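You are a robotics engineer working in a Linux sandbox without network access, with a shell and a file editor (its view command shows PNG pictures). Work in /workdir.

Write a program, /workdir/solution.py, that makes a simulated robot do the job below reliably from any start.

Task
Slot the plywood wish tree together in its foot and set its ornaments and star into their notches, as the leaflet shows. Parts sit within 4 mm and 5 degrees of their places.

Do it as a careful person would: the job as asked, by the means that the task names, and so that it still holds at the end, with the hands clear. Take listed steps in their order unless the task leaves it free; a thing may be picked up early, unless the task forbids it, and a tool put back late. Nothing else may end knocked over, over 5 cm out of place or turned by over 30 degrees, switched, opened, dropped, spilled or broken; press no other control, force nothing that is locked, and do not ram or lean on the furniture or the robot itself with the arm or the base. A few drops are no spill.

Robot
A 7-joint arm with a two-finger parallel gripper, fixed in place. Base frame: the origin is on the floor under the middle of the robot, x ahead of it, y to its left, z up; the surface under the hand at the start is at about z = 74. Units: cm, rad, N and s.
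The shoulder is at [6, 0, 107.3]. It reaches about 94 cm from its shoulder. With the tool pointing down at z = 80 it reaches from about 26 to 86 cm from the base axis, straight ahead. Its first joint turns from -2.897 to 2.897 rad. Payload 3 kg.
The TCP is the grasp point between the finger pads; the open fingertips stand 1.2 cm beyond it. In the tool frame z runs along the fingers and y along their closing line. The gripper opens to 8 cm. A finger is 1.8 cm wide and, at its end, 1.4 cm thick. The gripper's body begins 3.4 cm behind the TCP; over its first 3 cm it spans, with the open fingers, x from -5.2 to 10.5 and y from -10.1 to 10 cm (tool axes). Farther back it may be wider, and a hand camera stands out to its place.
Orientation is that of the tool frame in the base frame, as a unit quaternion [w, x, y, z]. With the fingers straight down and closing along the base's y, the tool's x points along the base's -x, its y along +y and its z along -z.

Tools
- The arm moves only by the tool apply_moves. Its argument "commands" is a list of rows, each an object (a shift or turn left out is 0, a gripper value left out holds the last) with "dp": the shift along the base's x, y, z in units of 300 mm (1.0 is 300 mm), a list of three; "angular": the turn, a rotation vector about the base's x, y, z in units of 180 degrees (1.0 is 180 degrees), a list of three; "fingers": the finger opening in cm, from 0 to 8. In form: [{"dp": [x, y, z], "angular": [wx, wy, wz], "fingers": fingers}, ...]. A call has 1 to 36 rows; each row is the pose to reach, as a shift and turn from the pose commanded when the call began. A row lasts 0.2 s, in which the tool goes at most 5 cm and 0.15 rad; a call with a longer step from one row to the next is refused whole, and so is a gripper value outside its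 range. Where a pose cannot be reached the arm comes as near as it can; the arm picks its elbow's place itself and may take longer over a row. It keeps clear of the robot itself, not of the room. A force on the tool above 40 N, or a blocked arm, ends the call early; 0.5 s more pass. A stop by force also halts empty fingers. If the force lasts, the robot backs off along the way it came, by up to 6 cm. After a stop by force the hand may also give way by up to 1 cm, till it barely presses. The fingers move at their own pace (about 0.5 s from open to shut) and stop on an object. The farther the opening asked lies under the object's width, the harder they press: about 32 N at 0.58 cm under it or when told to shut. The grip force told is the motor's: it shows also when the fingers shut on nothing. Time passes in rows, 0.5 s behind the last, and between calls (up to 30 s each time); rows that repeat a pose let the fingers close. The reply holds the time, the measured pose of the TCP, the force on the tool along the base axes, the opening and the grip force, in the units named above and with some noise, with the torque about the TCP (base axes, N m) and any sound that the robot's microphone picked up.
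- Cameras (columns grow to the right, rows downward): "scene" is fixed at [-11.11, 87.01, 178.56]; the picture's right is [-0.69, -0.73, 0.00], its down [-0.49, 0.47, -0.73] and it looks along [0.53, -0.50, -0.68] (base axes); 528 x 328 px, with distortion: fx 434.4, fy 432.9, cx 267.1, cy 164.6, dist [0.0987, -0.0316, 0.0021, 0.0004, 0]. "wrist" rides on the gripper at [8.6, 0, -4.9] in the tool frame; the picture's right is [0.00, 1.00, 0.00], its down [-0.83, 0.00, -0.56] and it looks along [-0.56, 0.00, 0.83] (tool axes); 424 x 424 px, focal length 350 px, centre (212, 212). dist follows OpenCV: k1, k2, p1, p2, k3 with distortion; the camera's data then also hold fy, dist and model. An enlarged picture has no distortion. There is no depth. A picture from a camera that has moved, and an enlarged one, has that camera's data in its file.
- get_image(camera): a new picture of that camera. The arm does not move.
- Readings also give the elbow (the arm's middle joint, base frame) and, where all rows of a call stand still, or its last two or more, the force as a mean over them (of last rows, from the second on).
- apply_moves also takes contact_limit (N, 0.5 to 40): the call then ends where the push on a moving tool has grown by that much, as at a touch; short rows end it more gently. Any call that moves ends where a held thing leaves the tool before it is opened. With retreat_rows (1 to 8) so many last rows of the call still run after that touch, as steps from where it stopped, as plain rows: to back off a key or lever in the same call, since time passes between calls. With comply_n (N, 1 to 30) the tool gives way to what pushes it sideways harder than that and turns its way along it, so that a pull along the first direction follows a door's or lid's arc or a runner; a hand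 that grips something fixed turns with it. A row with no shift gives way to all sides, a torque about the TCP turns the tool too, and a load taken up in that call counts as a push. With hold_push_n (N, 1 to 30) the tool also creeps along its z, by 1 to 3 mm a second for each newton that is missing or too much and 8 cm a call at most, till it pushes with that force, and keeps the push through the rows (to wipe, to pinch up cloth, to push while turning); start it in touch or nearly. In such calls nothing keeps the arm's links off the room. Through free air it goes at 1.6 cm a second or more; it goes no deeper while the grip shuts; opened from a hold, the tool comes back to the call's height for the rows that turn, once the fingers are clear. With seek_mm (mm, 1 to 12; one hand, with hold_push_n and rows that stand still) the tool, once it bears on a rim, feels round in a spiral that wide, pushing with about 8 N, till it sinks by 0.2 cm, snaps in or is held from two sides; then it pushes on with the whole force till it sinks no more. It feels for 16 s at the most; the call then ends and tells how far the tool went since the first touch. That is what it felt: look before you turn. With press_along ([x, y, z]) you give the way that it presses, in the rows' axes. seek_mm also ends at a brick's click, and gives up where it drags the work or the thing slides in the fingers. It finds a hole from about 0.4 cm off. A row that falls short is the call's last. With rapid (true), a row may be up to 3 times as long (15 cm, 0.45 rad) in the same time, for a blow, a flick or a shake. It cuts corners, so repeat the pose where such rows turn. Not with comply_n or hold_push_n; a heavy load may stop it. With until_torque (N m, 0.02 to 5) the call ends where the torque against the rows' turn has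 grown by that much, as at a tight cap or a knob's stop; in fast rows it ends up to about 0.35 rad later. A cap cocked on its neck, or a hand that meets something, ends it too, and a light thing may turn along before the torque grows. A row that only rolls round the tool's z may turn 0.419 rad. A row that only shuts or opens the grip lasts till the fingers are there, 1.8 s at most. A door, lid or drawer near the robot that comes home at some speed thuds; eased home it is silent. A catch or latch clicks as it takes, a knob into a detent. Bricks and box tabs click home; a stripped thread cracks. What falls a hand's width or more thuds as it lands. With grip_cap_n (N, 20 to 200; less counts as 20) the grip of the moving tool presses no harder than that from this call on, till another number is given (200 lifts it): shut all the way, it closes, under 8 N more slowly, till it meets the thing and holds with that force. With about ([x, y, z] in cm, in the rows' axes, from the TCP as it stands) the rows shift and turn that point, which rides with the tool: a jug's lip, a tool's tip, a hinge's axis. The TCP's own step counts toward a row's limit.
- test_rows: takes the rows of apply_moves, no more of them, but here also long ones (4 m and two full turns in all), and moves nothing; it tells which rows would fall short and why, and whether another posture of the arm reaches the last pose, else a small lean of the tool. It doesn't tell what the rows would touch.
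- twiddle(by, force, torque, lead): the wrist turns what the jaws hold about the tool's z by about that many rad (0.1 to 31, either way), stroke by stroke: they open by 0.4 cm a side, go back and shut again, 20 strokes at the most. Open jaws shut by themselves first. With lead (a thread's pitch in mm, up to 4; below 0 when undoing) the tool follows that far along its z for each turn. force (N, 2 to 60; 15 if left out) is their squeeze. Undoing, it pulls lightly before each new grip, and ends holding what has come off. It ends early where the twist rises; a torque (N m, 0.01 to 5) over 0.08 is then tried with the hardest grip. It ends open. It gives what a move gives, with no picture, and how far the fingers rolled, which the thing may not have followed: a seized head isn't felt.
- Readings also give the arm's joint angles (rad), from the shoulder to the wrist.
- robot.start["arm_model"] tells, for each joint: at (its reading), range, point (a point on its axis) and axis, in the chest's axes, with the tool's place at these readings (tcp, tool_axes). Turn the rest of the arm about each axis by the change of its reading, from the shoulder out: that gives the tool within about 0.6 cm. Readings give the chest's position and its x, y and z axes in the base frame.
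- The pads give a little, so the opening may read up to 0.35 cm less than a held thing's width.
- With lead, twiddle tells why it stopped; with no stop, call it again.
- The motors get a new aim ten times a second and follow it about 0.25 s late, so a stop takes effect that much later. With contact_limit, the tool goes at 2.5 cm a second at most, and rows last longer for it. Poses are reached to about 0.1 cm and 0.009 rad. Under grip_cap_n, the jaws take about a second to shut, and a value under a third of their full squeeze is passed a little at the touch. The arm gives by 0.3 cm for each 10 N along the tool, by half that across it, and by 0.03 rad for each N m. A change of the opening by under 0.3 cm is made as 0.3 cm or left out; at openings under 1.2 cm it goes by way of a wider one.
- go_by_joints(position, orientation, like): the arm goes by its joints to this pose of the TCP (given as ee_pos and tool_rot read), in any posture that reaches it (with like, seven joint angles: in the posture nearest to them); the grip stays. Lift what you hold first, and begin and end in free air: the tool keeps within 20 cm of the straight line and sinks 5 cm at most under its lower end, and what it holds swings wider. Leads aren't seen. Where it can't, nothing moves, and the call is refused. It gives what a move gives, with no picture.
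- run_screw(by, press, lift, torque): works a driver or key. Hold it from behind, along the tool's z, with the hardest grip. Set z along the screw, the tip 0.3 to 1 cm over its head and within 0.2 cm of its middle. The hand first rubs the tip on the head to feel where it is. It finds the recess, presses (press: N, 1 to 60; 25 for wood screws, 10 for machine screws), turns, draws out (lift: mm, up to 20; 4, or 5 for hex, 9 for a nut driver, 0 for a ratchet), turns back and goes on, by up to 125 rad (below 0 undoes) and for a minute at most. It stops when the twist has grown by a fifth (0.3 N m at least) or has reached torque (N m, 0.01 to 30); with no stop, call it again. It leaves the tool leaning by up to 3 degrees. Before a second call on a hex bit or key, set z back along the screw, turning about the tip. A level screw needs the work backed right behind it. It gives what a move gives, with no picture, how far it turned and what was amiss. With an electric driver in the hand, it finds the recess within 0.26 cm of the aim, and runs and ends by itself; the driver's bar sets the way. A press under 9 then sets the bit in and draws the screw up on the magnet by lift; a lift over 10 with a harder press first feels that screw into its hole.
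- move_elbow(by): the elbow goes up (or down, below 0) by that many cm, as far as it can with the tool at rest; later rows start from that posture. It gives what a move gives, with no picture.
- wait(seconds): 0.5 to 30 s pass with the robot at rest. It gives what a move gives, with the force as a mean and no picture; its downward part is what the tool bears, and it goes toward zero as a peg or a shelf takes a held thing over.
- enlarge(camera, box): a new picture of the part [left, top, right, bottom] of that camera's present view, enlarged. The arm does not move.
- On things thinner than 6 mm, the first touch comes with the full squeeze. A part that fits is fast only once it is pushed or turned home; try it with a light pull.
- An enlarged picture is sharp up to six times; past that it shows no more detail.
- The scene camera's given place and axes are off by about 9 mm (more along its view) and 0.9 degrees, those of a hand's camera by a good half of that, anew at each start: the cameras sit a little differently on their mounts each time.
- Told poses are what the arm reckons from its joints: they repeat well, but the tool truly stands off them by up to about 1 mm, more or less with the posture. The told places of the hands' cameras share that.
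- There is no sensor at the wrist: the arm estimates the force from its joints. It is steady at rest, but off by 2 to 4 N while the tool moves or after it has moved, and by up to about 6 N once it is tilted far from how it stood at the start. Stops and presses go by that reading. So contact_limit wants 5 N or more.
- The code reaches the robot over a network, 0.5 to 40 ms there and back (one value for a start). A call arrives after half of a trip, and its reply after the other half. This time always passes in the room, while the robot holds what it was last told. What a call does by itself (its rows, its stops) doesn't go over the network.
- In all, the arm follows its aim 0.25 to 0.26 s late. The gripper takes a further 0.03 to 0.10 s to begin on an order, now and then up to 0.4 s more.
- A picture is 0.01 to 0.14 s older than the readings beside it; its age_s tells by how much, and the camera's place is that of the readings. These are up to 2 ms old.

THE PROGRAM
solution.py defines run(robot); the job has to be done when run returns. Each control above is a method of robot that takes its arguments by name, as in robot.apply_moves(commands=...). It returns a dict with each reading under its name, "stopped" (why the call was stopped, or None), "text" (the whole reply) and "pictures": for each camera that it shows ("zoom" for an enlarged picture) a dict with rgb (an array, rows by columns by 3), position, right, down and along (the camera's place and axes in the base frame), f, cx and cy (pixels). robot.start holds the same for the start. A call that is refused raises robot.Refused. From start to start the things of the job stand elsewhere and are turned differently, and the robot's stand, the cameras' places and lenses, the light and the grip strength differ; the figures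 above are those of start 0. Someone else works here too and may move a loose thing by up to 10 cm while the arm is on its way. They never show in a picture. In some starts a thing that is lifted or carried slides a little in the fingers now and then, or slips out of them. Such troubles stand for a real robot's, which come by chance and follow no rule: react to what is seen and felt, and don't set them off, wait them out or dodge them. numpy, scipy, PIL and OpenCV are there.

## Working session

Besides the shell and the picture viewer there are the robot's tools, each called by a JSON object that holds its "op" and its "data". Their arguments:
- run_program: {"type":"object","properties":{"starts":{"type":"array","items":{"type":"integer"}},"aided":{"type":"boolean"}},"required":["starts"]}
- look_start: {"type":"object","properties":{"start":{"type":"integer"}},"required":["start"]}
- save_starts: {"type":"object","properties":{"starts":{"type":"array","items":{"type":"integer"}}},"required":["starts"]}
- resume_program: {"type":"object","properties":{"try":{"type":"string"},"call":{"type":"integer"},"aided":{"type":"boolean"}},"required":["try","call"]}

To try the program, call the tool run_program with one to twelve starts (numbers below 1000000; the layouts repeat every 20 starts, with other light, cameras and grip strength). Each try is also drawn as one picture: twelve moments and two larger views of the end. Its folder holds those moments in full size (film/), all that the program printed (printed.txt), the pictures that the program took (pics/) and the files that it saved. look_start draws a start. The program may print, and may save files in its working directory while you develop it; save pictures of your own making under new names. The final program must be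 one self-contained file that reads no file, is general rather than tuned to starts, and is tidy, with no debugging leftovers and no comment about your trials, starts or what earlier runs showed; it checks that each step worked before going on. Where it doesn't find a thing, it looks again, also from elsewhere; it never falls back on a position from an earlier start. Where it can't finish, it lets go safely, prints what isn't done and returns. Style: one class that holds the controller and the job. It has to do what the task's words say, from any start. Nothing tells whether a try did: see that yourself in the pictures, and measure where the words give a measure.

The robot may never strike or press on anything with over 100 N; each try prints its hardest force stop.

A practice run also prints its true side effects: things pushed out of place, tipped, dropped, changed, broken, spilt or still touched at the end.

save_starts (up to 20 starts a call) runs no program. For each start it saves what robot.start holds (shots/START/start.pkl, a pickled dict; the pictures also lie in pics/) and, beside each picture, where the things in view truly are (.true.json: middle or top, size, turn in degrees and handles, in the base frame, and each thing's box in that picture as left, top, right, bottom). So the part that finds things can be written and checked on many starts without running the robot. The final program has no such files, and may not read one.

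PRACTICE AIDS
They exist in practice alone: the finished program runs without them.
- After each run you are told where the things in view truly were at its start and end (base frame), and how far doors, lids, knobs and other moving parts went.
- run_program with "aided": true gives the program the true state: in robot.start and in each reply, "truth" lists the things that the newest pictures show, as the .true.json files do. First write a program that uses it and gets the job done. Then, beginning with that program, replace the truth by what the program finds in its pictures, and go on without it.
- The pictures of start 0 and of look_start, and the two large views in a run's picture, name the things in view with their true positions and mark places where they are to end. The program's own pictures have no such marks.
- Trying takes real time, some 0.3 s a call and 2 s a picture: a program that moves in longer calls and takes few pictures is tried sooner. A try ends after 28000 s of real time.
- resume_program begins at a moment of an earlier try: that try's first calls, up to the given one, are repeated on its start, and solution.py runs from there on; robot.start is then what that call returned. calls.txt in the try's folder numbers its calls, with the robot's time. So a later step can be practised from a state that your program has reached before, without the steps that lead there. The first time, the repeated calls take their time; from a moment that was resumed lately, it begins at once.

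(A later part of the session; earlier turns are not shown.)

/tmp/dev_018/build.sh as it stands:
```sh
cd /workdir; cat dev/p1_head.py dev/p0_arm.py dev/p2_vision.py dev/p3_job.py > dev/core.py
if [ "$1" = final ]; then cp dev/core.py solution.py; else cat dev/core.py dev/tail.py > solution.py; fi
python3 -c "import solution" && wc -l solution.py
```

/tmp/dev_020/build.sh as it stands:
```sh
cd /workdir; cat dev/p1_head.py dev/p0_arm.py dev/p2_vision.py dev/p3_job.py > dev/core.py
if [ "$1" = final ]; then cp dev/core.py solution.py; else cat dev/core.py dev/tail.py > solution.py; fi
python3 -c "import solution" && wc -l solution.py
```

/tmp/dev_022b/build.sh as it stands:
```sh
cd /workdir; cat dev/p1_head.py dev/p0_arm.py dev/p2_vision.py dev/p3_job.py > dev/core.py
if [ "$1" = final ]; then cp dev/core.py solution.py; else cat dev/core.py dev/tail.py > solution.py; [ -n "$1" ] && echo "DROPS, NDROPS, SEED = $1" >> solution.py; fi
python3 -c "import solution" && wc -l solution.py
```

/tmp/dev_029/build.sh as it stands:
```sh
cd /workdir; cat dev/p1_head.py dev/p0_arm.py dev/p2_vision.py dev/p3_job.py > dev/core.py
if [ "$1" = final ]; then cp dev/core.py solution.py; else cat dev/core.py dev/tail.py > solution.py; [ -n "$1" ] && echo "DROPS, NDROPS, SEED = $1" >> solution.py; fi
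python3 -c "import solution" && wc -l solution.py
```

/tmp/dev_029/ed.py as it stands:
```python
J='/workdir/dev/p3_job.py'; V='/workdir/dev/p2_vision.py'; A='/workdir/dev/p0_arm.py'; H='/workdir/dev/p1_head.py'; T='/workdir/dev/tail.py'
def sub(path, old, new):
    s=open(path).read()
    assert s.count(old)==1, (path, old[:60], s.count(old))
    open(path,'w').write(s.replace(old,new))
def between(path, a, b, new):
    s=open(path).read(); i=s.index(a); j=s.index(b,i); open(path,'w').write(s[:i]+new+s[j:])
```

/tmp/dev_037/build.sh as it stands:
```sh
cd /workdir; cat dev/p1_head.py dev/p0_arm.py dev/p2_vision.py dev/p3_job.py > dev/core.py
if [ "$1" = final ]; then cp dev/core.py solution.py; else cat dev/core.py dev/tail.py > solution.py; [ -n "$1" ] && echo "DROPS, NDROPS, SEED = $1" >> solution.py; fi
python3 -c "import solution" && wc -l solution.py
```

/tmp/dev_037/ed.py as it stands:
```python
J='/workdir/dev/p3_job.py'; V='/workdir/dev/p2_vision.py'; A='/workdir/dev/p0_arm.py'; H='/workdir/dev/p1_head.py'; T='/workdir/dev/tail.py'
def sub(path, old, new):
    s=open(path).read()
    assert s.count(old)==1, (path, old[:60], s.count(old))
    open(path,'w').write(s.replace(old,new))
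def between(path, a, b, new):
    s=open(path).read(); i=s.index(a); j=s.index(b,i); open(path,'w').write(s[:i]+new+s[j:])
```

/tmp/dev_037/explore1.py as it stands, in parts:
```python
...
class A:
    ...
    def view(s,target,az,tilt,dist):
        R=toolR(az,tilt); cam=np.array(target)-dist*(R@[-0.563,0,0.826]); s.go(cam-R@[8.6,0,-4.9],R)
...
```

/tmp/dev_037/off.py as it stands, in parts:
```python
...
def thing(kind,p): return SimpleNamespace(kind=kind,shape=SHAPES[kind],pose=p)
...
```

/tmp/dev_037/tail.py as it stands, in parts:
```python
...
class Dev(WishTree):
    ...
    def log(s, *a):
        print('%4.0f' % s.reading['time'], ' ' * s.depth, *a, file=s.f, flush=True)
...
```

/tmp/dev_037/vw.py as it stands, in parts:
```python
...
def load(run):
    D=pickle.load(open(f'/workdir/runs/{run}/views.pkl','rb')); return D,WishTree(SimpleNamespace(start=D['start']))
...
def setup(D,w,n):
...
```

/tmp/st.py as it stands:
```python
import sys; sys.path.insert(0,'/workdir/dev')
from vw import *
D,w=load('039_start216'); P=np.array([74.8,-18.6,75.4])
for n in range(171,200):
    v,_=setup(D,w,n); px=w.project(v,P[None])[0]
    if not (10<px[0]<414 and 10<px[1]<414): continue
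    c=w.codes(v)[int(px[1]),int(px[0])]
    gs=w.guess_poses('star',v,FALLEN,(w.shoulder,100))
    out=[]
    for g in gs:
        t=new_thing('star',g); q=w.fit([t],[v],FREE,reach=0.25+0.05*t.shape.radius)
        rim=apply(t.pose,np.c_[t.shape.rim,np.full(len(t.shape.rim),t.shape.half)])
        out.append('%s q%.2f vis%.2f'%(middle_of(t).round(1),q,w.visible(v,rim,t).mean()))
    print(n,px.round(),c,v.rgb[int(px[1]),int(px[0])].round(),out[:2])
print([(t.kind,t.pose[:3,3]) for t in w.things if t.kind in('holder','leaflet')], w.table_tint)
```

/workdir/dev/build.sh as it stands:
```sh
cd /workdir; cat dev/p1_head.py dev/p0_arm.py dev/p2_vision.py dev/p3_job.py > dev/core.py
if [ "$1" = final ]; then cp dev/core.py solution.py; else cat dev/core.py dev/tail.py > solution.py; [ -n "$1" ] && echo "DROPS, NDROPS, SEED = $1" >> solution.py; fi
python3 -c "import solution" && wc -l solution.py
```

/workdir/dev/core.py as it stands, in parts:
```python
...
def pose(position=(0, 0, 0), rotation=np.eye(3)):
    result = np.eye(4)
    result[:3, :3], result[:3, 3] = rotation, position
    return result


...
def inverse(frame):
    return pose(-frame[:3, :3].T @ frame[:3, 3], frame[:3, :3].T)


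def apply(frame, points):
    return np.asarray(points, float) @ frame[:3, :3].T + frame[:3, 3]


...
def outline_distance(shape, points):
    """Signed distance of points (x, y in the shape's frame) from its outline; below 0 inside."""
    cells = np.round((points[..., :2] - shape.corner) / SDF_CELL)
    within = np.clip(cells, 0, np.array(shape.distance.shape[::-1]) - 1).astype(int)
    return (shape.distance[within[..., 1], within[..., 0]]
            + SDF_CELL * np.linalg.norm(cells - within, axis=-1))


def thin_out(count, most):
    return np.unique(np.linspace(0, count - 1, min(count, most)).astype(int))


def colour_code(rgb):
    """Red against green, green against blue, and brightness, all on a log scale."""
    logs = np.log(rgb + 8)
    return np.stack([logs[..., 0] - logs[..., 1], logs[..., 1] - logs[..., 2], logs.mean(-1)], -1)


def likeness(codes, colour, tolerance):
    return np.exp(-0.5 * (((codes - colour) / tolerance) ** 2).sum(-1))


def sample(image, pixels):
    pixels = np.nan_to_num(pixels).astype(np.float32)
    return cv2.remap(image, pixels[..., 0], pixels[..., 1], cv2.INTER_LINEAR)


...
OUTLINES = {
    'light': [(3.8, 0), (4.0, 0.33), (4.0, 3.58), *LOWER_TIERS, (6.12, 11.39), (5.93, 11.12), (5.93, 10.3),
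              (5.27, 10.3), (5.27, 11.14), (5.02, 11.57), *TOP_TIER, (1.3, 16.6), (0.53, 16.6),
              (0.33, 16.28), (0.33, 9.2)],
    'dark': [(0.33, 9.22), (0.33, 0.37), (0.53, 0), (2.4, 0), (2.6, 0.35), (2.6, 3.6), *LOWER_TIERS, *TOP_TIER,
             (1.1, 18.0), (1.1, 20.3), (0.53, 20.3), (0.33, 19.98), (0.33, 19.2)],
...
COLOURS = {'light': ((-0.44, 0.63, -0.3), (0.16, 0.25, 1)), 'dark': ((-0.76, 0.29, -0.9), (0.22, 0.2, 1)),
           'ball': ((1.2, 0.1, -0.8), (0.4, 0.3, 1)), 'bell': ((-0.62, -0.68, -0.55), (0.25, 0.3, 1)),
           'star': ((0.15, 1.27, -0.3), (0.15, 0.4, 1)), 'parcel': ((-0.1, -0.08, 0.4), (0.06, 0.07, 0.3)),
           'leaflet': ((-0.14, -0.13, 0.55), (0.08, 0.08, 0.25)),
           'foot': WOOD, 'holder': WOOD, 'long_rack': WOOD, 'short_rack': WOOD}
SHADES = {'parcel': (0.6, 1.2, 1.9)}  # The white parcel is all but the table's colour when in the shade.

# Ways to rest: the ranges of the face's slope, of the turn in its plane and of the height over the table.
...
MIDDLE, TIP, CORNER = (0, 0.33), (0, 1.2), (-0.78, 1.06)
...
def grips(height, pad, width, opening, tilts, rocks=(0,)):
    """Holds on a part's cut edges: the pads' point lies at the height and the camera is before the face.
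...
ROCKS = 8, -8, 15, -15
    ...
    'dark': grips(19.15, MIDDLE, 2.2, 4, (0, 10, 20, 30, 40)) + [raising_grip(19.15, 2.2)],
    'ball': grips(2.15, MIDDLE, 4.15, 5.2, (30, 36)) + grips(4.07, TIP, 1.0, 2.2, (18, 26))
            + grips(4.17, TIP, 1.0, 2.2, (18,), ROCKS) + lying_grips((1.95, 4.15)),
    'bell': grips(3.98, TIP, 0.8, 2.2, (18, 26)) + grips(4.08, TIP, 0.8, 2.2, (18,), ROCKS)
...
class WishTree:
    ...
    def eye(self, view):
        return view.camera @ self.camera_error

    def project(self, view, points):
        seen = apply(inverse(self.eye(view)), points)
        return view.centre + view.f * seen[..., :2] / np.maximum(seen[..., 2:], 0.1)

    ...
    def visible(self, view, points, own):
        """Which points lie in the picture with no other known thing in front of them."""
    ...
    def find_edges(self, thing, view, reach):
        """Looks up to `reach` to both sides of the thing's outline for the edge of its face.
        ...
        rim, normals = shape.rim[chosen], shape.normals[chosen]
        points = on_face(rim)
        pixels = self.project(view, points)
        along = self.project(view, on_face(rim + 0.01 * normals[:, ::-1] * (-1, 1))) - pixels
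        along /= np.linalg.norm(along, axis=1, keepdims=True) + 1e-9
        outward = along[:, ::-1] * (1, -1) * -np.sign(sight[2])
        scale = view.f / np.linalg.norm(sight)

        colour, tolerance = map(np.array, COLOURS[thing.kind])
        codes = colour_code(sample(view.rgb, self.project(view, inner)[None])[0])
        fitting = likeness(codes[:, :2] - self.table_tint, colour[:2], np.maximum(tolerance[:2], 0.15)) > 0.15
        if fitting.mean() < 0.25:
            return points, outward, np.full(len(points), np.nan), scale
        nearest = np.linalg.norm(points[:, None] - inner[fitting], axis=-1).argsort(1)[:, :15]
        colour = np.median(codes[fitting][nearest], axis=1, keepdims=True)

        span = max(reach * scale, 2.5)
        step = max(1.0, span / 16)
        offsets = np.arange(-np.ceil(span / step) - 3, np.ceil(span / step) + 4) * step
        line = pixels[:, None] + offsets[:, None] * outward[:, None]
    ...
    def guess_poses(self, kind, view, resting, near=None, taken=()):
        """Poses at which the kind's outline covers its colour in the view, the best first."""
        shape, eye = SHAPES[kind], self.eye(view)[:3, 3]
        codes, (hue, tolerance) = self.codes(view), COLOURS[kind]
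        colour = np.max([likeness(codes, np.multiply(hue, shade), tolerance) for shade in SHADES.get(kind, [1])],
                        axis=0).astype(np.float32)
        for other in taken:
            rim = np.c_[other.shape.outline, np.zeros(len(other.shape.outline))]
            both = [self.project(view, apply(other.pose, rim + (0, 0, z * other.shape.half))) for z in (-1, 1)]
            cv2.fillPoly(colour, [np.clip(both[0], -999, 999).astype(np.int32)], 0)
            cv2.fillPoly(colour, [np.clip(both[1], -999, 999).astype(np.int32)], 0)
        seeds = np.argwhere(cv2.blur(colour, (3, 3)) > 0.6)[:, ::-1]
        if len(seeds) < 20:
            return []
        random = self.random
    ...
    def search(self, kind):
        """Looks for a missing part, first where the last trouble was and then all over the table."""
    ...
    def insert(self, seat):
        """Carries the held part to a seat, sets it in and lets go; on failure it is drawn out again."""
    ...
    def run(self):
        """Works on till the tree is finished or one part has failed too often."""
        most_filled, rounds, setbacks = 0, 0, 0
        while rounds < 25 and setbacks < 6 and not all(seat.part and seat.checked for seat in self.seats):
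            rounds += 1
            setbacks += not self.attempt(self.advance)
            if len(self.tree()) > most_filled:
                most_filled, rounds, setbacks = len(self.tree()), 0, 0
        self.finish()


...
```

```bash
cd /workdir && cat > /tmp/col.py <<'E'
import sys; sys.path.insert(0,'/workdir/dev')
from vw import *
out=[]
for run in sys.argv[2:]:
    try: D,w=load(run)
    except Exception: continue
    for n,e in enumerate(D['views']):
        if not e['fits'] or np.allclose(e['err'],np.eye(4)): continue
        lying=[k for g in e['fits'] for k,p in g if k in OUTLINES and abs(p[2,2])>0.4]
        if not lying and n%6: continue
        try: v,f=setup(D,w,n)
        except Exception: continue
        codes=None
        for t in f:
            if t.kind not in OUTLINES: continue
            ed=w.find_edges(t,v,0.08)
            if ed is None or np.mean(np.abs(ed[2])<max(1.2,.036*ed[3]))<0.75: continue
            if codes is None: codes=w.codes(v)
            side=np.sign(apply(inverse(t.pose),w.eye(v)[:3,3])[2]); I=t.shape.inner[outline_distance(t.shape,t.shape.inner)<-0.3]; I=I[thin_out(len(I),100)]
            P=apply(t.pose,np.c_[I,np.full(len(I),side*.3)]); P=P[w.visible(v,P,t)]
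            if len(P)<15: continue
            c=np.median(sample(codes.astype('f4'),w.project(v,P)[None])[0],0)
            out.append((run,n,t.kind,side*t.pose[2,2],c))
pickle.dump(out,open(f'/tmp/col_{sys.argv[1]}_{sys.argv[2]}.pkl','wb'))
E
rm -f /tmp/col_*; ls -d runs/02[4-9]_* runs/03[0-9]_* | grep -v 035_ | xargs -n1 basename | xargs -P 6 -n 10 env OMP_NUM_THREADS=1 python3 /tmp/col.py a; cat > /tmp/col2.py <<'E'
import sys,glob,pickle; sys.path.insert(0,'/workdir/dev')
from vw import *
R=sum((pickle.load(open(f,'rb')) for f in glob.glob('/tmp/col_*.pkl')),[])
for k in OUTLINES:
    for name,sel in(('up',lambda s:abs(s)<=0.4),('lying',lambda s:s>0.4)):
        C=np.array([r[4] for r in R if r[2]==k and sel(r[3])])
        if not len(C): continue
        hue,tol=COLOURS[k]; L=np.max([likeness(C,np.multiply(hue,s),tol) for s in SHADES.get(k,[1])],0)
        print(k,name,len(C),len({r[0] for r in R if r[2]==k and sel(r[3])}),'p2',np.percentile(C,2,0),'p50',np.median(C,0),'p98',np.percentile(C,98,0),'L',np.percentile(L,[1,5,20,50]))
E
python3 /tmp/col2.py
```

```text
light up 334 75 p2 [-0.48  0.58 -1.05] p50 [-0.43  0.65 -0.47] p98 [-0.36  0.75  0.12] L [0.58 0.72 0.87 0.95]
light lying 144 13 p2 [-0.51  0.44 -0.41] p50 [-0.45  0.58 -0.15] p98 [-0.43  0.65  0.23] L [0.65 0.69 0.79 0.94]
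dark up 380 67 p2 [-0.82  0.26 -1.64] p50 [-0.74  0.33 -1.07] p98 [-0.6   0.41 -0.11] L [0.43 0.57 0.8  0.94]
dark lying 34 6 p2 [-0.88  0.11 -0.83] p50 [-0.77  0.2  -0.5 ] p98 [-0.63  0.26 -0.  ] L [0.34 0.44 0.47 0.75]
ball up 396 53 p2 [ 0.87 -0.03 -1.64] p50 [ 1.12  0.04 -1.13] p98 [1.24 0.23 0.  ] L [0.5  0.58 0.69 0.85]
ball lying 62 5 p2 [ 0.81 -0.13 -0.79] p50 [ 1.14 -0.04 -0.43] p98 [ 1.22 -0.01  0.03] L [0.33 0.4  0.46 0.82]
bell up 311 53 p2 [-0.76 -0.79 -1.47] p50 [-0.66 -0.72 -0.69] p98 [-0.43 -0.4   0.35] L [0.28 0.58 0.77 0.86]
bell lying 41 6 p2 [-0.79 -0.78 -0.45] p50 [-0.68 -0.74 -0.18] p98 [-0.57 -0.69  0.11] L [0.68 0.76 0.79 0.82]
parcel up 269 52 p2 [-0.16 -0.1  -0.89] p50 [-0.08 -0.02 -0.01] p98 [-0.    0.11  1.23] L [0.   0.   0.03 0.27]
parcel lying 7 2 p2 [-0.17 -0.16  0.18] p50 [-0.13 -0.12  0.62] p98 [-0.09 -0.07  0.75] L [0.45 0.46 0.5  0.73]
star up 87 46 p2 [ 0.1   1.2  -0.82] p50 [ 0.15  1.31 -0.34] p98 [0.21 1.38 0.02] L [0.8  0.87 0.93 0.96]
star lying 8 1 p2 [ 0.04  0.9  -0.16] p50 [0.08 1.11 0.01] p98 [0.13 1.33 0.27] L [0.48 0.48 0.5  0.72]
```

```bash
cd /workdir && ls runs/*/views.pkl | cut -d/ -f2 | cut -d_ -f1 | uniq -c | tr '\n' ' '; ls -d runs/01[0-9]_* runs/02[0-3]_* | xargs -n1 basename | xargs -P 6 -n 10 env OMP_NUM_THREADS=1 python3 /tmp/col.py b 2>&1 | tail -2; cat >> /tmp/col2.py <<'E'
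for k in ('parcel','star','ball','bell'):
    runs=sorted({r[0] for r in R if r[2]==k and r[3]>0.6})
    print(k,' '.join('%s%s'%(x[-3:],np.median([r[4] for r in R if r[2]==k and r[3]>0.6 and r[0]==x],0)) for x in runs).replace('  ',' '))
C=np.array([r[4] for r in R if r[2]=='parcel']); 
for lo,hi in((-2,-.5),(-.5,-.2),(-.2,.1),(.1,.4),(.4,.7),(.7,2)):
    c=C[(C[:,2]>lo)&(C[:,2]<=hi)]; print(lo,hi,len(c),np.percentile(c[:,:2],[5,50,95],0).T.round(2).tolist())
E
python3 /tmp/col2.py | tail -10
```

```text
      1 013       3 014       3 017       3 018      12 019      12 020       4 021       6 022       6 023      12 028       8 029       6 030       4 032       3 033      12 034       8 035      12 036      12 037       6 038       6 039 parcel 108[-0.13 -0.11 0.28] 124[-0.1 -0.04 0.65] 120[-0.16 -0.13 0.31] 122[-0.13 -0.12 0.64] 124[-0.1 -0.07 0.59] 125[-0.15 -0.12 0.67] 126[-0.13 -0.12 0.66] 136[-0.15 -0.13 0.39]
star 113[ 0.1  1.13 -0.02] 122[0.07 1.03 0.04] 125[ 0.08 1.18 -0.05] 177[0.08 1.11 0.01]
ball 109[ 0.79 -0.12 -0.05] 120[ 1.18 -0.03 -0.37] 124[ 0.94 -0.1 -0.49] 125[ 1.13 -0.07 -0.49] 120[ 1.14 -0.06 -0.45] 121[ 1.18 -0.02 -0.89] 123[ 1.12 -0.03 -0.42] 124[ 0.84 -0.11 -0.17] 125[ 1.07 -0.06 -0.44] 133[ 0.87 -0.13 -0.12] 169[ 1.1 -0.05 -0.41] 176[ 1.13 -0.05 -0.42] 196[ 0.96 -0.1 -0.55] 202[ 1.16 -0.04 -0.44]
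bell 103[-0.69 -0.74 -0.16] 105[-0.56 -0.65 0.03] 110[-0.7 -0.72 -0.47] 118[-0.65 -0.75 -0.14] 117[-0.63 -0.71 -0.18] 120[-0.77 -0.75 -0.33] 122[-0.67 -0.76 -0.1 ] 124[-0.72 -0.72 -0.19] 120[-0.77 -0.75 -0.14] 121[-0.55 -0.66 -0.06] 122[-0.66 -0.75 -0.12] 124[-0.73 -0.72 -0.29] 128[-0.66 -0.75 -0.16] 131[-0.58 -0.71 -0.15] 176[-0.74 -0.77 -0.22] 182[-0.76 -0.74 -0.36] 190[-0.65 -0.76 -0.06] 207[-0.61 -0.71 -0.05]
-2 -0.5 41 [[-0.17, -0.11, -0.0], [0.01, 0.06, 0.16]]
-0.5 -0.2 69 [[-0.16, -0.09, -0.01], [-0.09, -0.0, 0.07]]
-0.2 0.1 130 [[-0.13, -0.06, -0.01], [-0.07, -0.0, 0.04]]
0.1 0.4 126 [[-0.13, -0.08, -0.04], [-0.11, -0.04, 0.0]]
0.4 0.7 36 [[-0.16, -0.1, -0.06], [-0.13, -0.06, -0.01]]
0.7 2 63 [[-0.13, -0.09, -0.06], [-0.12, -0.05, 0.0]]
```

```bash
cd /workdir && cat > /tmp/e.py <<'E'
from ed import *
sub(H,'''SHADES = {'parcel': (0.6, 1.2, 1.9)}  # The white parcel is all but the table's colour when in the shade.
''','''
# A face is paler in full light, and the white parcel all but the table's colour in the shade.
SHADES = {'light': [(-0.45, 0.46, 0.1)], 'dark': [(-0.66, 0.16, 0)], 'ball': [(0.8, -0.1, 0)],
          'bell': [(-0.5, -0.55, 0.2)], 'star': [(0, 0.88, 0.2)],
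          'parcel': [(-0.06, -0.05, 0.24), (-0.12, -0.08, 0.65), (-0.17, -0.15, 0.4), (-0.19, -0.15, 0.76)]}


def shades(kind):
    return np.array([COLOURS[kind][0], *SHADES.get(kind, ())])

''')
sub(V,'''        colour, tolerance = map(np.array, COLOURS[thing.kind])
        codes = colour_code(sample(view.rgb, self.project(view, inner)[None])[0])
        fitting = likeness(codes[:, :2] - self.table_tint, colour[:2], np.maximum(tolerance[:2], 0.15)) > 0.15
''','''        tolerance = np.array(COLOURS[thing.kind][1])
        codes = colour_code(sample(view.rgb, self.project(view, inner)[None])[0])
        hues = shades(thing.kind)[:2, None, :2] + self.table_tint
        fitting = likeness(codes[:, :2], hues, np.maximum(tolerance[:2], 0.15)).max(0) > 0.15
''')
sub(V,'''        codes, (hue, tolerance) = self.codes(view), COLOURS[kind]
        colour = np.max([likeness(codes, np.multiply(hue, shade), tolerance) for shade in SHADES.get(kind, [1])],
                        axis=0).astype(np.float32)
''','''        colour = likeness(self.codes(view), shades(kind)[:, None, None], COLOURS[kind][1]).max(0).astype(np.float32)
''')
sub(V,"shades(thing.kind)[:2, None, :2]","shades(thing.kind)[:, None, :2]")
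E
PYTHONPATH=dev python3 /tmp/e.py && sh dev/build.sh && OMP_NUM_THREADS=1 python3 /tmp/st.py | cut -c1-140; awk '$1>=495 && $1<=600' runs/039_start203/log.txt | grep -v "TEST" | sed 's/  */ /g' | cut -c1-140 | head -50
```

```text
1898 solution.py
172 [ 19. 281.] [-0.01  0.9   0.18] [220. 184.  54.] ['[ 74.2 -18.   76.4] q0.98 vis0.85', '[ 74.3 -18.   76.4] q0.98 vis0.85']
174 [ 95. 345.] [-0.01  0.92  0.21] [203. 171.  49.] ['[ 74.3 -17.8  76.4] q0.97 vis0.71', '[ 74.3 -17.8  76.4] q0.97 vis0.71']
175 [ 64. 200.] [-0.01  0.89  0.16] [211. 177.  52.] ['[ 73.5 -17.9  77.1] q0.96 vis1.00', '[ 73.2 -17.8  77.5] q0.96 vis1.00']
176 [ 62. 318.] [-0.11 -0.14 -0.97] [41. 38. 34.] ['[ 71.7 -17.6  77.5] q0.00 vis0.08', '[ 70.7 -17.1  78.8] q0.00 vis0.00']
179 [265. 215.] [-0.02  0.86  0.22] [217. 184.  56.] ['[ 72.7 -18.3  77.8] q0.97 vis1.00', '[ 72.7 -18.3  78. ] q0.96 vis1.00']
180 [269. 339.] [-0.02  0.87  0.2 ] [221. 187.  57.] ['[ 73.  -18.4  77.8] q0.96 vis1.00', '[ 72.9 -18.3  78.1] q0.96 vis1.00']
187 [ 85. 286.] [0.01 0.94 0.1 ] [205. 168.  46.] ['[ 73.6 -17.3  76.3] q0.96 vis1.00', '[ 73.3 -17.   76.5] q0.94 vis1.00']
188 [275. 344.] [-0.02  0.87  0.28] [225. 190.  58.] ['[ 74.4 -16.9  77.1] q0.87 vis1.00', '[ 74.6 -16.8  76.7] q0.91 vis0.93']
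191 [141. 362.] [-0.02  0.88  0.26] [207. 174.  52.] ['[ 74.3 -17.5  76.6] q0.97 vis1.00', '[ 73.8 -16.9  77.4] q0.90 vis1.00']
194 [ 53. 273.] [0.01 0.94 0.09] [211. 173.  48.] ['[ 73.5 -17.4  76.4] q0.97 vis1.00', '[ 73.3 -17.3  76.5] q0.97 vis1.00']
195 [293. 365.] [-0.01  0.93  0.17] [211. 177.  50.] ['[ 74.7 -16.9  77.1] q0.95 vis1.00', '[ 74.7 -16.8  77.2] q0.95 vis1.00']
[('leaflet', array([84.13, 22.79, 87.86])), ('holder', array([64.23, 41.43, 75.43])), ('holder', array([ 80.56, -12.91,  75.31]))] [0.18 0.2
 496 at [68.48 11.62 93.32] e [ 0. -0.05 0.11] [ -1 1 -13] F [-1.4, 0.3, 2.0] w 0.6 q [ 0.01 0.42 0.19 1.86 -0.11 0.87 -0.48] 
 498 at [68.45 11.64 93.29] e [-0.03 -0.03 0.08] [0 0 1] F [-1.7, 0.9, 1.4] w 2.4 
 500 at [68.46 11.63 97.24] e [-0.03 -0.05 0.03] [0 0 1] F [-1.2, 1.3, -1.6] w 2.4 q [ 0. 0.37 0.2 1.84 -0.09 0.95 -0.51] 
 505 at [53.92 12.12 99.62] e [-0.02 -0.01 0.03] [-2 -1 0] F [0.0, 0.1, 1.5] w 2.4 q [ 0.04 -0.16 0.22 2.56 -0.13 0.45 0.4 ] 
 506 at [53.92 12.12 99.62] e [-0.02 -0.01 0.03] [-2 -1 0] F [0.1, 0.0, 1.4] w 7.97 
 506 fit foot+ v74 0.87 [68.19 11.66 75.42] d0.28 r2.8
 506 ok foot+ v74 0.86 [68.2 11.66 75.42] d0.12 r0.4
 506 <turn_tree 1.0
 506 >pick ball w1.0/18 
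 512 at [48.97 7.24 83.86] e [-0.07 -0.03 0.05] [ 1 1 -3] F [-1.7, 0.6, 1.4] w 2.23 q [-0.08 0.16 0.23 2.6 -1.16 0.41 1.39] 
 512 ok ball v75 1.00 [50.28 5.73 74.83] d0.04 r0.5
 513 at [49.23 6.96 82.94] e [ 0.01 -0.05 0.08] [ 0 -2 -1] F [-0.8, 0.1, 1.7] w 2.23 
 515 at [49.64 6.38 81.26] e [-0.04 -0.08 0.06] [ 0 -2 -1] F [-1.3, 1.0, 1.7] w 2.23 
 516 at [49.99 6.19 80.14] e [-0.03 0.01 0.04] [ 0 -2 -1] F [-1.0, 0.6, 1.6] w 2.23 
 518 at [50.01 6.24 80.4 ] e [-0.01 0.06 0.3 ] [ 0 -4 0] F [0.1, 0.4, 6.3] w 0.0 
 520 at [49.99 6.35 80.54] e [-0.03 0.17 0.44] [ 0 -4 0] F [0.1, -0.3, 5.0] w 2.18 
 522 at [48.95 7.35 83.78] e [-0.06 -0.04 0. ] [ 0 0 -1] F [-0.8, -0.3, -0.1] w 2.21 q [-0.07 0.16 0.22 2.6 -1.19 0.41 1.43] 
 522 !! pick the fingers did not close on the ball as they should
 522 >search 
 525 at [ 40.85 4.86 103.99] e [-0.03 -0. 0.01] [-3 -3 4] F [-2.1, 0.2, 0.3] w 2.21 q [ 0.08 -0.48 0.06 2.61 0.03 1.16 0.02] 
 527 at [ 40.85 4.86 103.99] e [-0.03 -0. 0.01] [-3 -3 4] F [-2.1, 0.3, 0.4] w 7.99 
 527 ok holder v76 0.98 [ 66.46 -11.34 75.16] d0.08 r0.1
 527 ok long_rack+ v76 0.92 [51.02 8.94 74.79] d0.02 r0.2
 527 detect ball v76 0.91 [50.18 5.65 75.05]
 527 >examine ball
 531 at [44.73 4.08 88.93] e [-0.05 -0.08 0.01] [ 2 0 -4] F [-0.3, -1.0, 2.0] w 7.99 q [ 0.15 -0.14 -0.03 2.88 0.12 0.2 -0.26] 
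 534 at [45.62 8.94 88.99] e [-0.07 0.02 0.07] [ 0 0 -2] F [-2.4, -0.7, 0.3] w 7.99 q [-0.14 -0.09 0.36 2.78 -0.36 0.34 1.2 ] 
 534 detect ball v77 0.95 [50.21 5.54 74.92]
 534 detect ball v78 0.54 [48.47 6.83 76.69]
 534 fit ball v77 0.97 [50.35 5.61 74.74] d0.37 r0.7
 534 ok ball v77 0.97 [50.35 5.61 74.74] d0.25 r0.6
 534 fit ball v77 0.28 [48.46 6.84 76.7 ] d0.02 r0.0
 534 >pick ball w1.0/18 
 551 at [51.72 3.98 83.72] e [-0.05 -0.02 0.05] [ 0 0 -1] F [-0.3, 0.2, -0.5] w 2.16 q [-0.44 0.33 0.43 2.34 0.24 0.8 -3.19] 
 551 ok ball v79 1.00 [50.47 5.56 74.82] d0.13 r0.6
 552 at [51.5 4.21 82.87] e [-0.04 -0.05 0.03] [2 0 4] F [-0.8, -0.8, 1.6] w 2.16 
 554 at [51.07 4.83 81.27] e [-0.01 0.02 0.08] [2 0 4] F [-0.2, 0.3, -0.2] w 2.16 
 556 at [50.8 5.16 80.13] e [ 0.01 -0. 0.04] [2 0 4] F [-0.6, 0.5, 1.4] w 2.16 
 557 at [50.83 5.07 80.38] e [ 0.04 -0.09 0.29] [ 1 -1 -3] F [-1.3, -1.7, 6.6] w 0.0 
 559 at [50.84 5.06 80.41] e [ 0.05 -0.1 0.32] [ 1 0 -3] F [-2.0, 0.0, -0.3] w 2.21 
 561 at [51.76 3.94 83.78] e [-0.05 -0. 0.02] [ 1 0 -3] F [-1.1, 0.4, -1.8] w 2.21 q [-0.44 0.32 0.43 2.34 0.25 0.79 -3.19] 
 561 !! pick the fingers did not close on the ball as they should
 561 >search 
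 571 at [ 41.15 3.85 104.05] e [-0.02 -0.02 0.07] [1 0 2] F [-0.8, -1.7, 0.0] w 2.21 q [-0.47 -0.56 0.55 2.6 0.27 1.2 -0.31] 
 573 at [ 41.15 3.85 104.05] e [-0.02 -0.02 0.07] [1 0 2] F [-0.9, -1.7, -0.1] w 7.99 
 573 ok holder v80 0.99 [ 66.5 -11.36 75.15] d0.05 r0.1
 573 ok long_rack+ v80 0.91 [51.01 8.94 74.81] d0.02 r0.1
 573 detect ball v80 0.93 [50.31 5.87 74.77]
 573 >examine ball
 577 at [47.28 5.01 89.57] e [-0.04 0. 0.06] [-1 -2 -2] F [-1.3, 0.0, 2.4] w 7.99 q [-0.55 -0.08 0.68 2.68 0.1 0.53 -0.2 ] 
```

```bash
cd /workdir && cat > /tmp/gz.py <<'E'
import glob,re,sys,pickle,numpy as np
rows=[]
for f in sorted(sum((glob.glob(f'runs/{p}*/log.txt') for p in sys.argv[1:]),[])):
    L=open(f).read().split('\n'); D=pickle.load(open(f.replace('log.txt','views.pkl'),'rb')); table=D['views'][-1]['table']; out=[]
    for i,l in enumerate(L):
        m=re.search(r'>pick (ball|bell) w(1\.0|0\.8)/(18|26)',l)
        if not m: continue
        z=None; prev=None
        for l2 in L[i+1:i+25]:
            g=re.search(r'(?:ok|fit) %s v\d+ \S+ \[([^\]]*)\]'%m.group(1),l2)
            if g: z=float(g.group(1).split()[2])
            a=re.search(r'at \[([^\]]*)\] e \[([^\]]*)\].* w (\S+)',l2)
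            if a and z:
                w=float(a.group(3)); ez=float(a.group(2).split()[2])
                if w<1.5 and prev is not None:
                    if abs(z-74.7)<0.4: out.append((m.group(1)[:3],z-table-0.7,ez-prev,w)); rows.append((m.group(1),table-74,z-74.7,ez-prev,w))
                    break
                prev=ez
    print(f.split('/')[1][-3:],'t%+.2f'%(table-74),' '.join('%s%+.2f/%.2f/%.2f'%o for o in out))
E
python3 /tmp/gz.py 036 037 039
```

```text
160 t-0.00 bel-0.05/0.14/0.67 bal-0.01/0.08/0.86 bal+0.01/0.02/0.86 bel-0.05/0.06/0.67
161 t+0.04 bel+0.05/0.00/0.68 bel+0.04/0.05/0.68 bal+0.09/0.00/0.89
163 t+0.02 bel+0.05/0.00/0.69 bel+0.05/0.01/0.69 bal+0.11/-0.01/0.88 bal+0.10/0.09/0.88
165 t-0.06 bel+0.05/0.00/0.68 bal+0.11/0.00/0.86 bel+0.05/0.00/0.68 bal+0.12/0.01/0.86
167 t+0.02 bel+0.02/0.00/0.68 bal+0.05/0.01/0.87 bel+0.01/0.05/0.68 bal+0.06/0.00/0.87
168 t+0.04 bel+0.08/0.03/0.68 bel+0.10/-0.01/0.68 bal+0.16/0.01/0.89
169 t-0.00 bel+0.04/0.01/0.67 bel+0.06/0.02/0.67 bal+0.11/0.00/0.87
173 t-0.00 bel+0.07/0.04/0.69 bel+0.07/-0.01/0.69 bal+0.11/0.01/0.89 bal+0.11/0.00/0.89 bal+0.10/0.00/0.89
174 t+0.03 bel+0.02/0.03/0.68 bal+0.08/0.01/0.87 bel+0.00/0.05/0.68 bal+0.05/0.01/0.87
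175 t+0.04 bel+0.00/0.10/0.69 bal+0.03/0.00/0.89 bel-0.02/0.04/0.68 bal+0.03/0.04/0.89
176 t-0.04 bel+0.04/0.04/0.70 bel+0.06/0.01/0.70 bal+0.07/0.00/0.89 bal+0.06/0.00/0.89
177 t+0.08 bel+0.05/0.01/0.68 bal+0.05/0.00/0.87 bel+0.02/0.02/0.68
182 t-0.03 bel+0.08/0.02/0.70 bel+0.06/0.03/0.70 bal+0.12/0.00/0.88
184 t-0.00 bel+0.02/0.02/0.70 bal+0.04/0.00/0.90 bel+0.03/0.04/0.70 bal+0.05/0.05/0.90
186 t+0.04 bel+0.07/0.00/0.68 bel+0.06/0.01/0.68 bal+0.11/0.01/0.86
190 t-0.00 bel+0.11/0.11/0.70 bal+0.12/0.00/0.90 bel+0.09/0.10/0.70 bal+0.11/0.05/0.90
191 t+0.02 bel+0.01/0.05/0.70 bal+0.05/0.00/0.88 bal+0.04/0.43/0.00 bal+0.34/0.05/0.88 bel+0.02/0.00/0.70
192 t+0.00 bel+0.13/0.13/0.69 bal+0.11/0.01/0.87 bel+0.04/0.01/0.69 bal+0.10/0.00/0.87
196 t+0.11 bel+0.09/0.00/0.70 bal+0.14/0.00/0.90 bal+0.11/0.00/0.90 bel+0.10/0.00/0.70
197 t+0.01 bel+0.05/0.00/0.68 bel+0.02/0.05/0.68 bal+0.08/0.01/0.88
198 t+0.04 bel+0.10/0.00/0.67 bal+0.13/0.01/0.90 bel+0.06/0.07/0.67 bal+0.11/0.00/0.90
199 t+0.04 bal+0.09/0.01/0.88 bel+0.09/0.00/0.68 bel+0.05/0.03/0.68
201 t+0.01 bel+0.05/0.05/0.67 bel-0.01/0.01/0.67 bal+0.06/-0.02/0.87
207 t+0.08 bel+0.06/0.01/0.67 bel+0.02/0.04/0.67 bal+0.04/0.00/0.87
202 t-0.01 bel+0.03/0.02/0.68 bel+0.04/0.02/0.68 bel+0.06/0.08/0.70 bal+0.08/0.00/0.88 bal+0.10/0.00/0.88
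203 t-0.00 bel+0.07/0.00/0.70 bel+0.09/0.01/0.70 bal+0.12/0.00/0.89 bal+0.13/0.26/0.00 bal+0.12/0.25/0.00 bal+0.17/0.27/0.00 bal+0.16/0.22/0.00 bal+0.14/0.13/0.00 bal+0.13/0.01/0.91
205 t+0.04 bel+0.06/0.02/0.69 bal+0.10/0.00/0.89 bal+0.08/0.01/0.89 bel+0.04/0.03/0.69
209 t+0.09 bel+0.07/0.01/0.71 bel+0.02/0.03/0.71 bal+0.08/0.01/0.88
213 t+0.01 bel+0.09/0.00/0.70 bel+0.10/0.02/0.70 bal+0.16/0.00/0.90
216 t+0.01 bel+0.10/0.01/0.69 bal+0.13/0.00/0.88 bal+0.13/0.01/0.88 bel+0.08/0.00/0.69
```

```bash
cd /workdir && grep -n ">shove\|FEEL\|fit ball\|!!\|   ok ball" runs/039_start202/log.txt | awk '$2>495 && $2<1080' | sed 's/  */ /g' | cut -c1-105 | awk '/>shove/{print prev; print; next} /FEEL|!!/{print} {prev=$0}' | head -40; grep "fit long_rack\|ok long_rack\|short_rack" runs/039_start202/log.txt | awk '$1>495 && $1<1080' | sed -n '1p;2p;$p' | sed 's/  */ /g'
```

```text
464: 515 !! insert the ball slipped out of the fingers
479: 530 ok ball v81 0.99 [57.61 17.22 74.45] d0.13 r0.9
486: 538 >shove ball 
489: 561 FEEL [58.79 18.98 76.33] [0.3, -1.5, 2.1] time: 566.8 ee_pos: [58.79, 18.98, 76.33] tool_rot: [0
505: 584 ok ball v86 0.96 [57.76 21.68 74.48] d0.04 r0.7
512: 592 >shove ball 
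515: 627 FEEL [58.87 15.96 76.22] [-1.0, 4.6, 4.3] time: 633.4 ee_pos: [58.87, 15.96, 76.22] tool_rot: [0
531: 650 ok ball v91 0.99 [57.96 17.68 74.47] d0.11 r0.7
538: 657 >shove ball 
541: 692 FEEL [58.26 10.53 75.8 ] [0.1, 1.9, 2.7] time: 698.4 ee_pos: [58.26, 10.53, 75.8] tool_rot: [0.0
557: 715 ok ball v96 0.89 [58.37 14.7 74.41] d0.14 r0.8
564: 722 >shove ball 
567: 755 FEEL [59.09 10.33 75.8 ] [0.2, 0.1, 0.4] time: 759.7 ee_pos: [59.09, 10.33, 75.8] tool_rot: [-0.
583: 776 ok ball v101 0.85 [58.53 13.37 74.39] d0.19 r1.5
590: 784 >shove ball 
593: 819 FEEL [59.27 7.33 76.18] [-3.4, 3.2, 6.6] time: 824.7 ee_pos: [59.27, 7.33, 76.18] tool_rot: [0.0
609: 841 ok ball v106 0.98 [58.75 10.16 74.44] d0.07 r0.7
616: 849 >shove ball 
619: 884 FEEL [58.98 3.02 75.78] [-0.7, 2.1, 5.2] time: 890.6 ee_pos: [58.98, 3.02, 75.78] tool_rot: [0.0
634: 906 ok ball v111 0.93 [59.03 7.42 74.39] d0.12 r1.1
641: 915 >shove ball 
644: 943 FEEL [65.99 4.17 75.45] [-4.5, 2.1, 5.7] time: 948.8 ee_pos: [65.99, 4.17, 75.45] tool_rot: [-0.
661: 974 ok ball v116 0.96 [61.04 7.64 74.44] d0.13 r0.8
668: 982 >shove ball 
 522 ok long_rack+ v80 0.77 [54.14 2.68 74.92] d0.13 r0.3
 522 fit short_rack+ v80 0.84 [52.23 32.71 75.02] d0.27 r0.1
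1032 ok long_rack+ v120 0.77 [54.16 2.63 74.85] d0.02 r0.1
```

```bash
cd /workdir && OMP_NUM_THREADS=1 python3 dev/sim.py > /tmp/sim_before.txt 2>&1 & cd /workdir; sleep 20; cat > /tmp/e.py <<'E'
from ed import *
sub(H,"grips(4.07, TIP, 1.0, 2.2, (18, 26))","grips(3.98, TIP, 1.0, 2.2, (18, 26))")
sub(H,"grips(4.17, TIP, 1.0, 2.2, (18,), ROCKS)","grips(4.08, TIP, 1.0, 2.2, (18,), ROCKS)")
sub(J,"rounds < 25 and setbacks < 6","rounds < 40 and setbacks < 10")
E
PYTHONPATH=dev python3 /tmp/e.py && sh dev/build.sh && OMP_NUM_THREADS=1 timeout 560 python3 dev/sim.py > /tmp/sim_after.txt 2>&1; wait; wc -l /tmp/sim_*.txt; diff /tmp/sim_before.txt /tmp/sim_after.txt | cut -c1-170 | head -30
```

```text
1898 solution.py
Still running in the background as job /tmp/bash_jobs.1000/c14754eec4f4 (pid 10702).
```

```bash
cd /workdir && wc -l /tmp/sim_*.txt; ps aux | grep "sim.py" | head -3 | cut -c1-150; tail -12 dev/sim.py; tail -2 /tmp/sim_before.txt | cut -c1-200; nproc
```

```text
  10 /tmp/sim_after.txt
  17 /tmp/sim_before.txt
  27 total
            return False
    def finish(s): s.out.append('DONE' if all(x.part for x in s.seats) else 'FAIL')
def go(s):
    t=time.time()
    try: s.run()
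    except StopIteration: s.out.append('FAIL')
    return ' '.join(s.out)+' %.0fs'%(time.time()-t)
def one(n): return '%d %s'%(n,go(Sim(layouts()[n])))
if __name__=='__main__':
    harvest()
    from multiprocessing import Pool
    for r in Pool(2).imap(one,[int(a) for a in sys.argv[1:]] or sorted(layouts())): print(r,flush=True)
14 lig7.5/36 dar2.2/-0 bel0.8/18 bal1.0/18 T-150/0.0 bel0.8/18 bal1.0/18 par3.4/25 T-30/0.0 par3.4/25 sta5.7/-0 DONE 50s
15 lig7.5/28 dar2.2/-0 bel0.8/18 bal1.0/18 T120/0.0 bel0.8/18 bal1.0/18 par3.4/18 T-105/0.0 par3.4/25 sta5.7/-0 DONE 44s
2
```

```bash
cd /workdir && sleep 100; head -10 /tmp/sim_before.txt | sed 's/ [0-9]*s$//' > /tmp/a; sed 's/ [0-9]*s$//' /tmp/sim_after.txt > /tmp/b; diff /tmp/a /tmp/b | cut -c1-150; grep -c DONE /tmp/sim_before.txt /tmp/sim_after.txt; grep FAIL /tmp/sim_*.txt; OMP_NUM_THREADS=1 timeout 450 python3 dev/sim.py 9 10 11 12 13 14 15 16 17 18 19 | cut -c1-150
```

```text
/tmp/sim_before.txt:20
/tmp/sim_after.txt:9
[0, 1, 2, 3, 4, 5, 6, 7, 8, 9, 10, 11, 12, 13, 14, 15, 16, 17, 18, 19]
9 lig7.5/36 T30/0.0 dar2.2/10 bel0.8/18 bal4.2/36 T-135/0.0 bel0.8/18 bal1.0/18 par3.4/18 T-90/0.0 par3.4/25 sta5.7/-0 DONE 59s
10 lig7.5/20 dar2.2/-0 bel0.8/18 bal1.0/18 T120/0.0 bel0.8/18 bal1.0/18 par3.4/25 T90/0.0 par3.4/25 sta5.7/-0 DONE 49s
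11 lig7.5/28 dar2.2/-0 bel0.8/18 bal1.0/18 bal1.0/18 T-75/0.0 bel0.8/18 par3.4/25 T-45/0.0 par3.4/18 sta5.7/10 DONE 42s
12 lig7.5/28 dar2.2/10 bel0.8/18 bal1.0/18 T-150/0.0 bel0.8/18 bal1.0/18 par3.4/25 T-75/3.0 par3.4/18 sta5.7/-0 DONE 78s
13 lig7.5/10 dar2.2/-0 bel0.8/18 bel0.8/18 T-75/0.0 bal1.0/18 bal1.0/18 par3.4/25 par3.4/25 sta5.7/10 DONE 39s
14 lig7.5/36 dar2.2/-0 bel0.8/18 bal1.0/18 T-150/0.0 bel0.8/18 bal1.0/18 par3.4/25 T-30/0.0 par3.4/25 sta5.7/-0 DONE 47s
15 lig7.5/28 dar2.2/-0 bel0.8/18 bal1.0/18 T120/0.0 bel0.8/18 bal1.0/18 par3.4/18 T-105/0.0 par3.4/25 sta5.7/-0 DONE 44s
16 lig7.5/10 dar2.2/-0 bel0.8/18 T-45/1.5 bal1.0/18 bal1.0/18 T-90/0.0 bel0.8/18 par3.4/25 T-30/0.0 par3.4/18 sta5.7/-0 DONE 216s
17 lig7.5/10 dar2.2/-0 bal1.0/18 T60/1.5 bel0.8/18 bal1.0/18 T75/0.0 bel0.8/18 par3.4/18 T-75/0.0 par3.4/25 sta5.7/10 DONE 59s
18 lig7.5/10 dar2.2/-0 bel0.8/18 T135/0.0 bel0.8/18 bal1.0/18 T105/0.0 bal1.0/18 par3.4/25 T-45/0.0 par3.4/18 sta5.7/-0 DONE 68s
19 lig7.5/20 dar2.2/-0 bal1.0/18 bal4.2/36 T-75/0.0 bel0.8/18 bel0.8/18 par3.4/18 T105/0.0 par3.4/25 sta5.7/-0 DONE 53s
```

```bash
cd /workdir && sh dev/build.sh "['star','parcel'], 2, 5"
```

```text
1899 solution.py
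```

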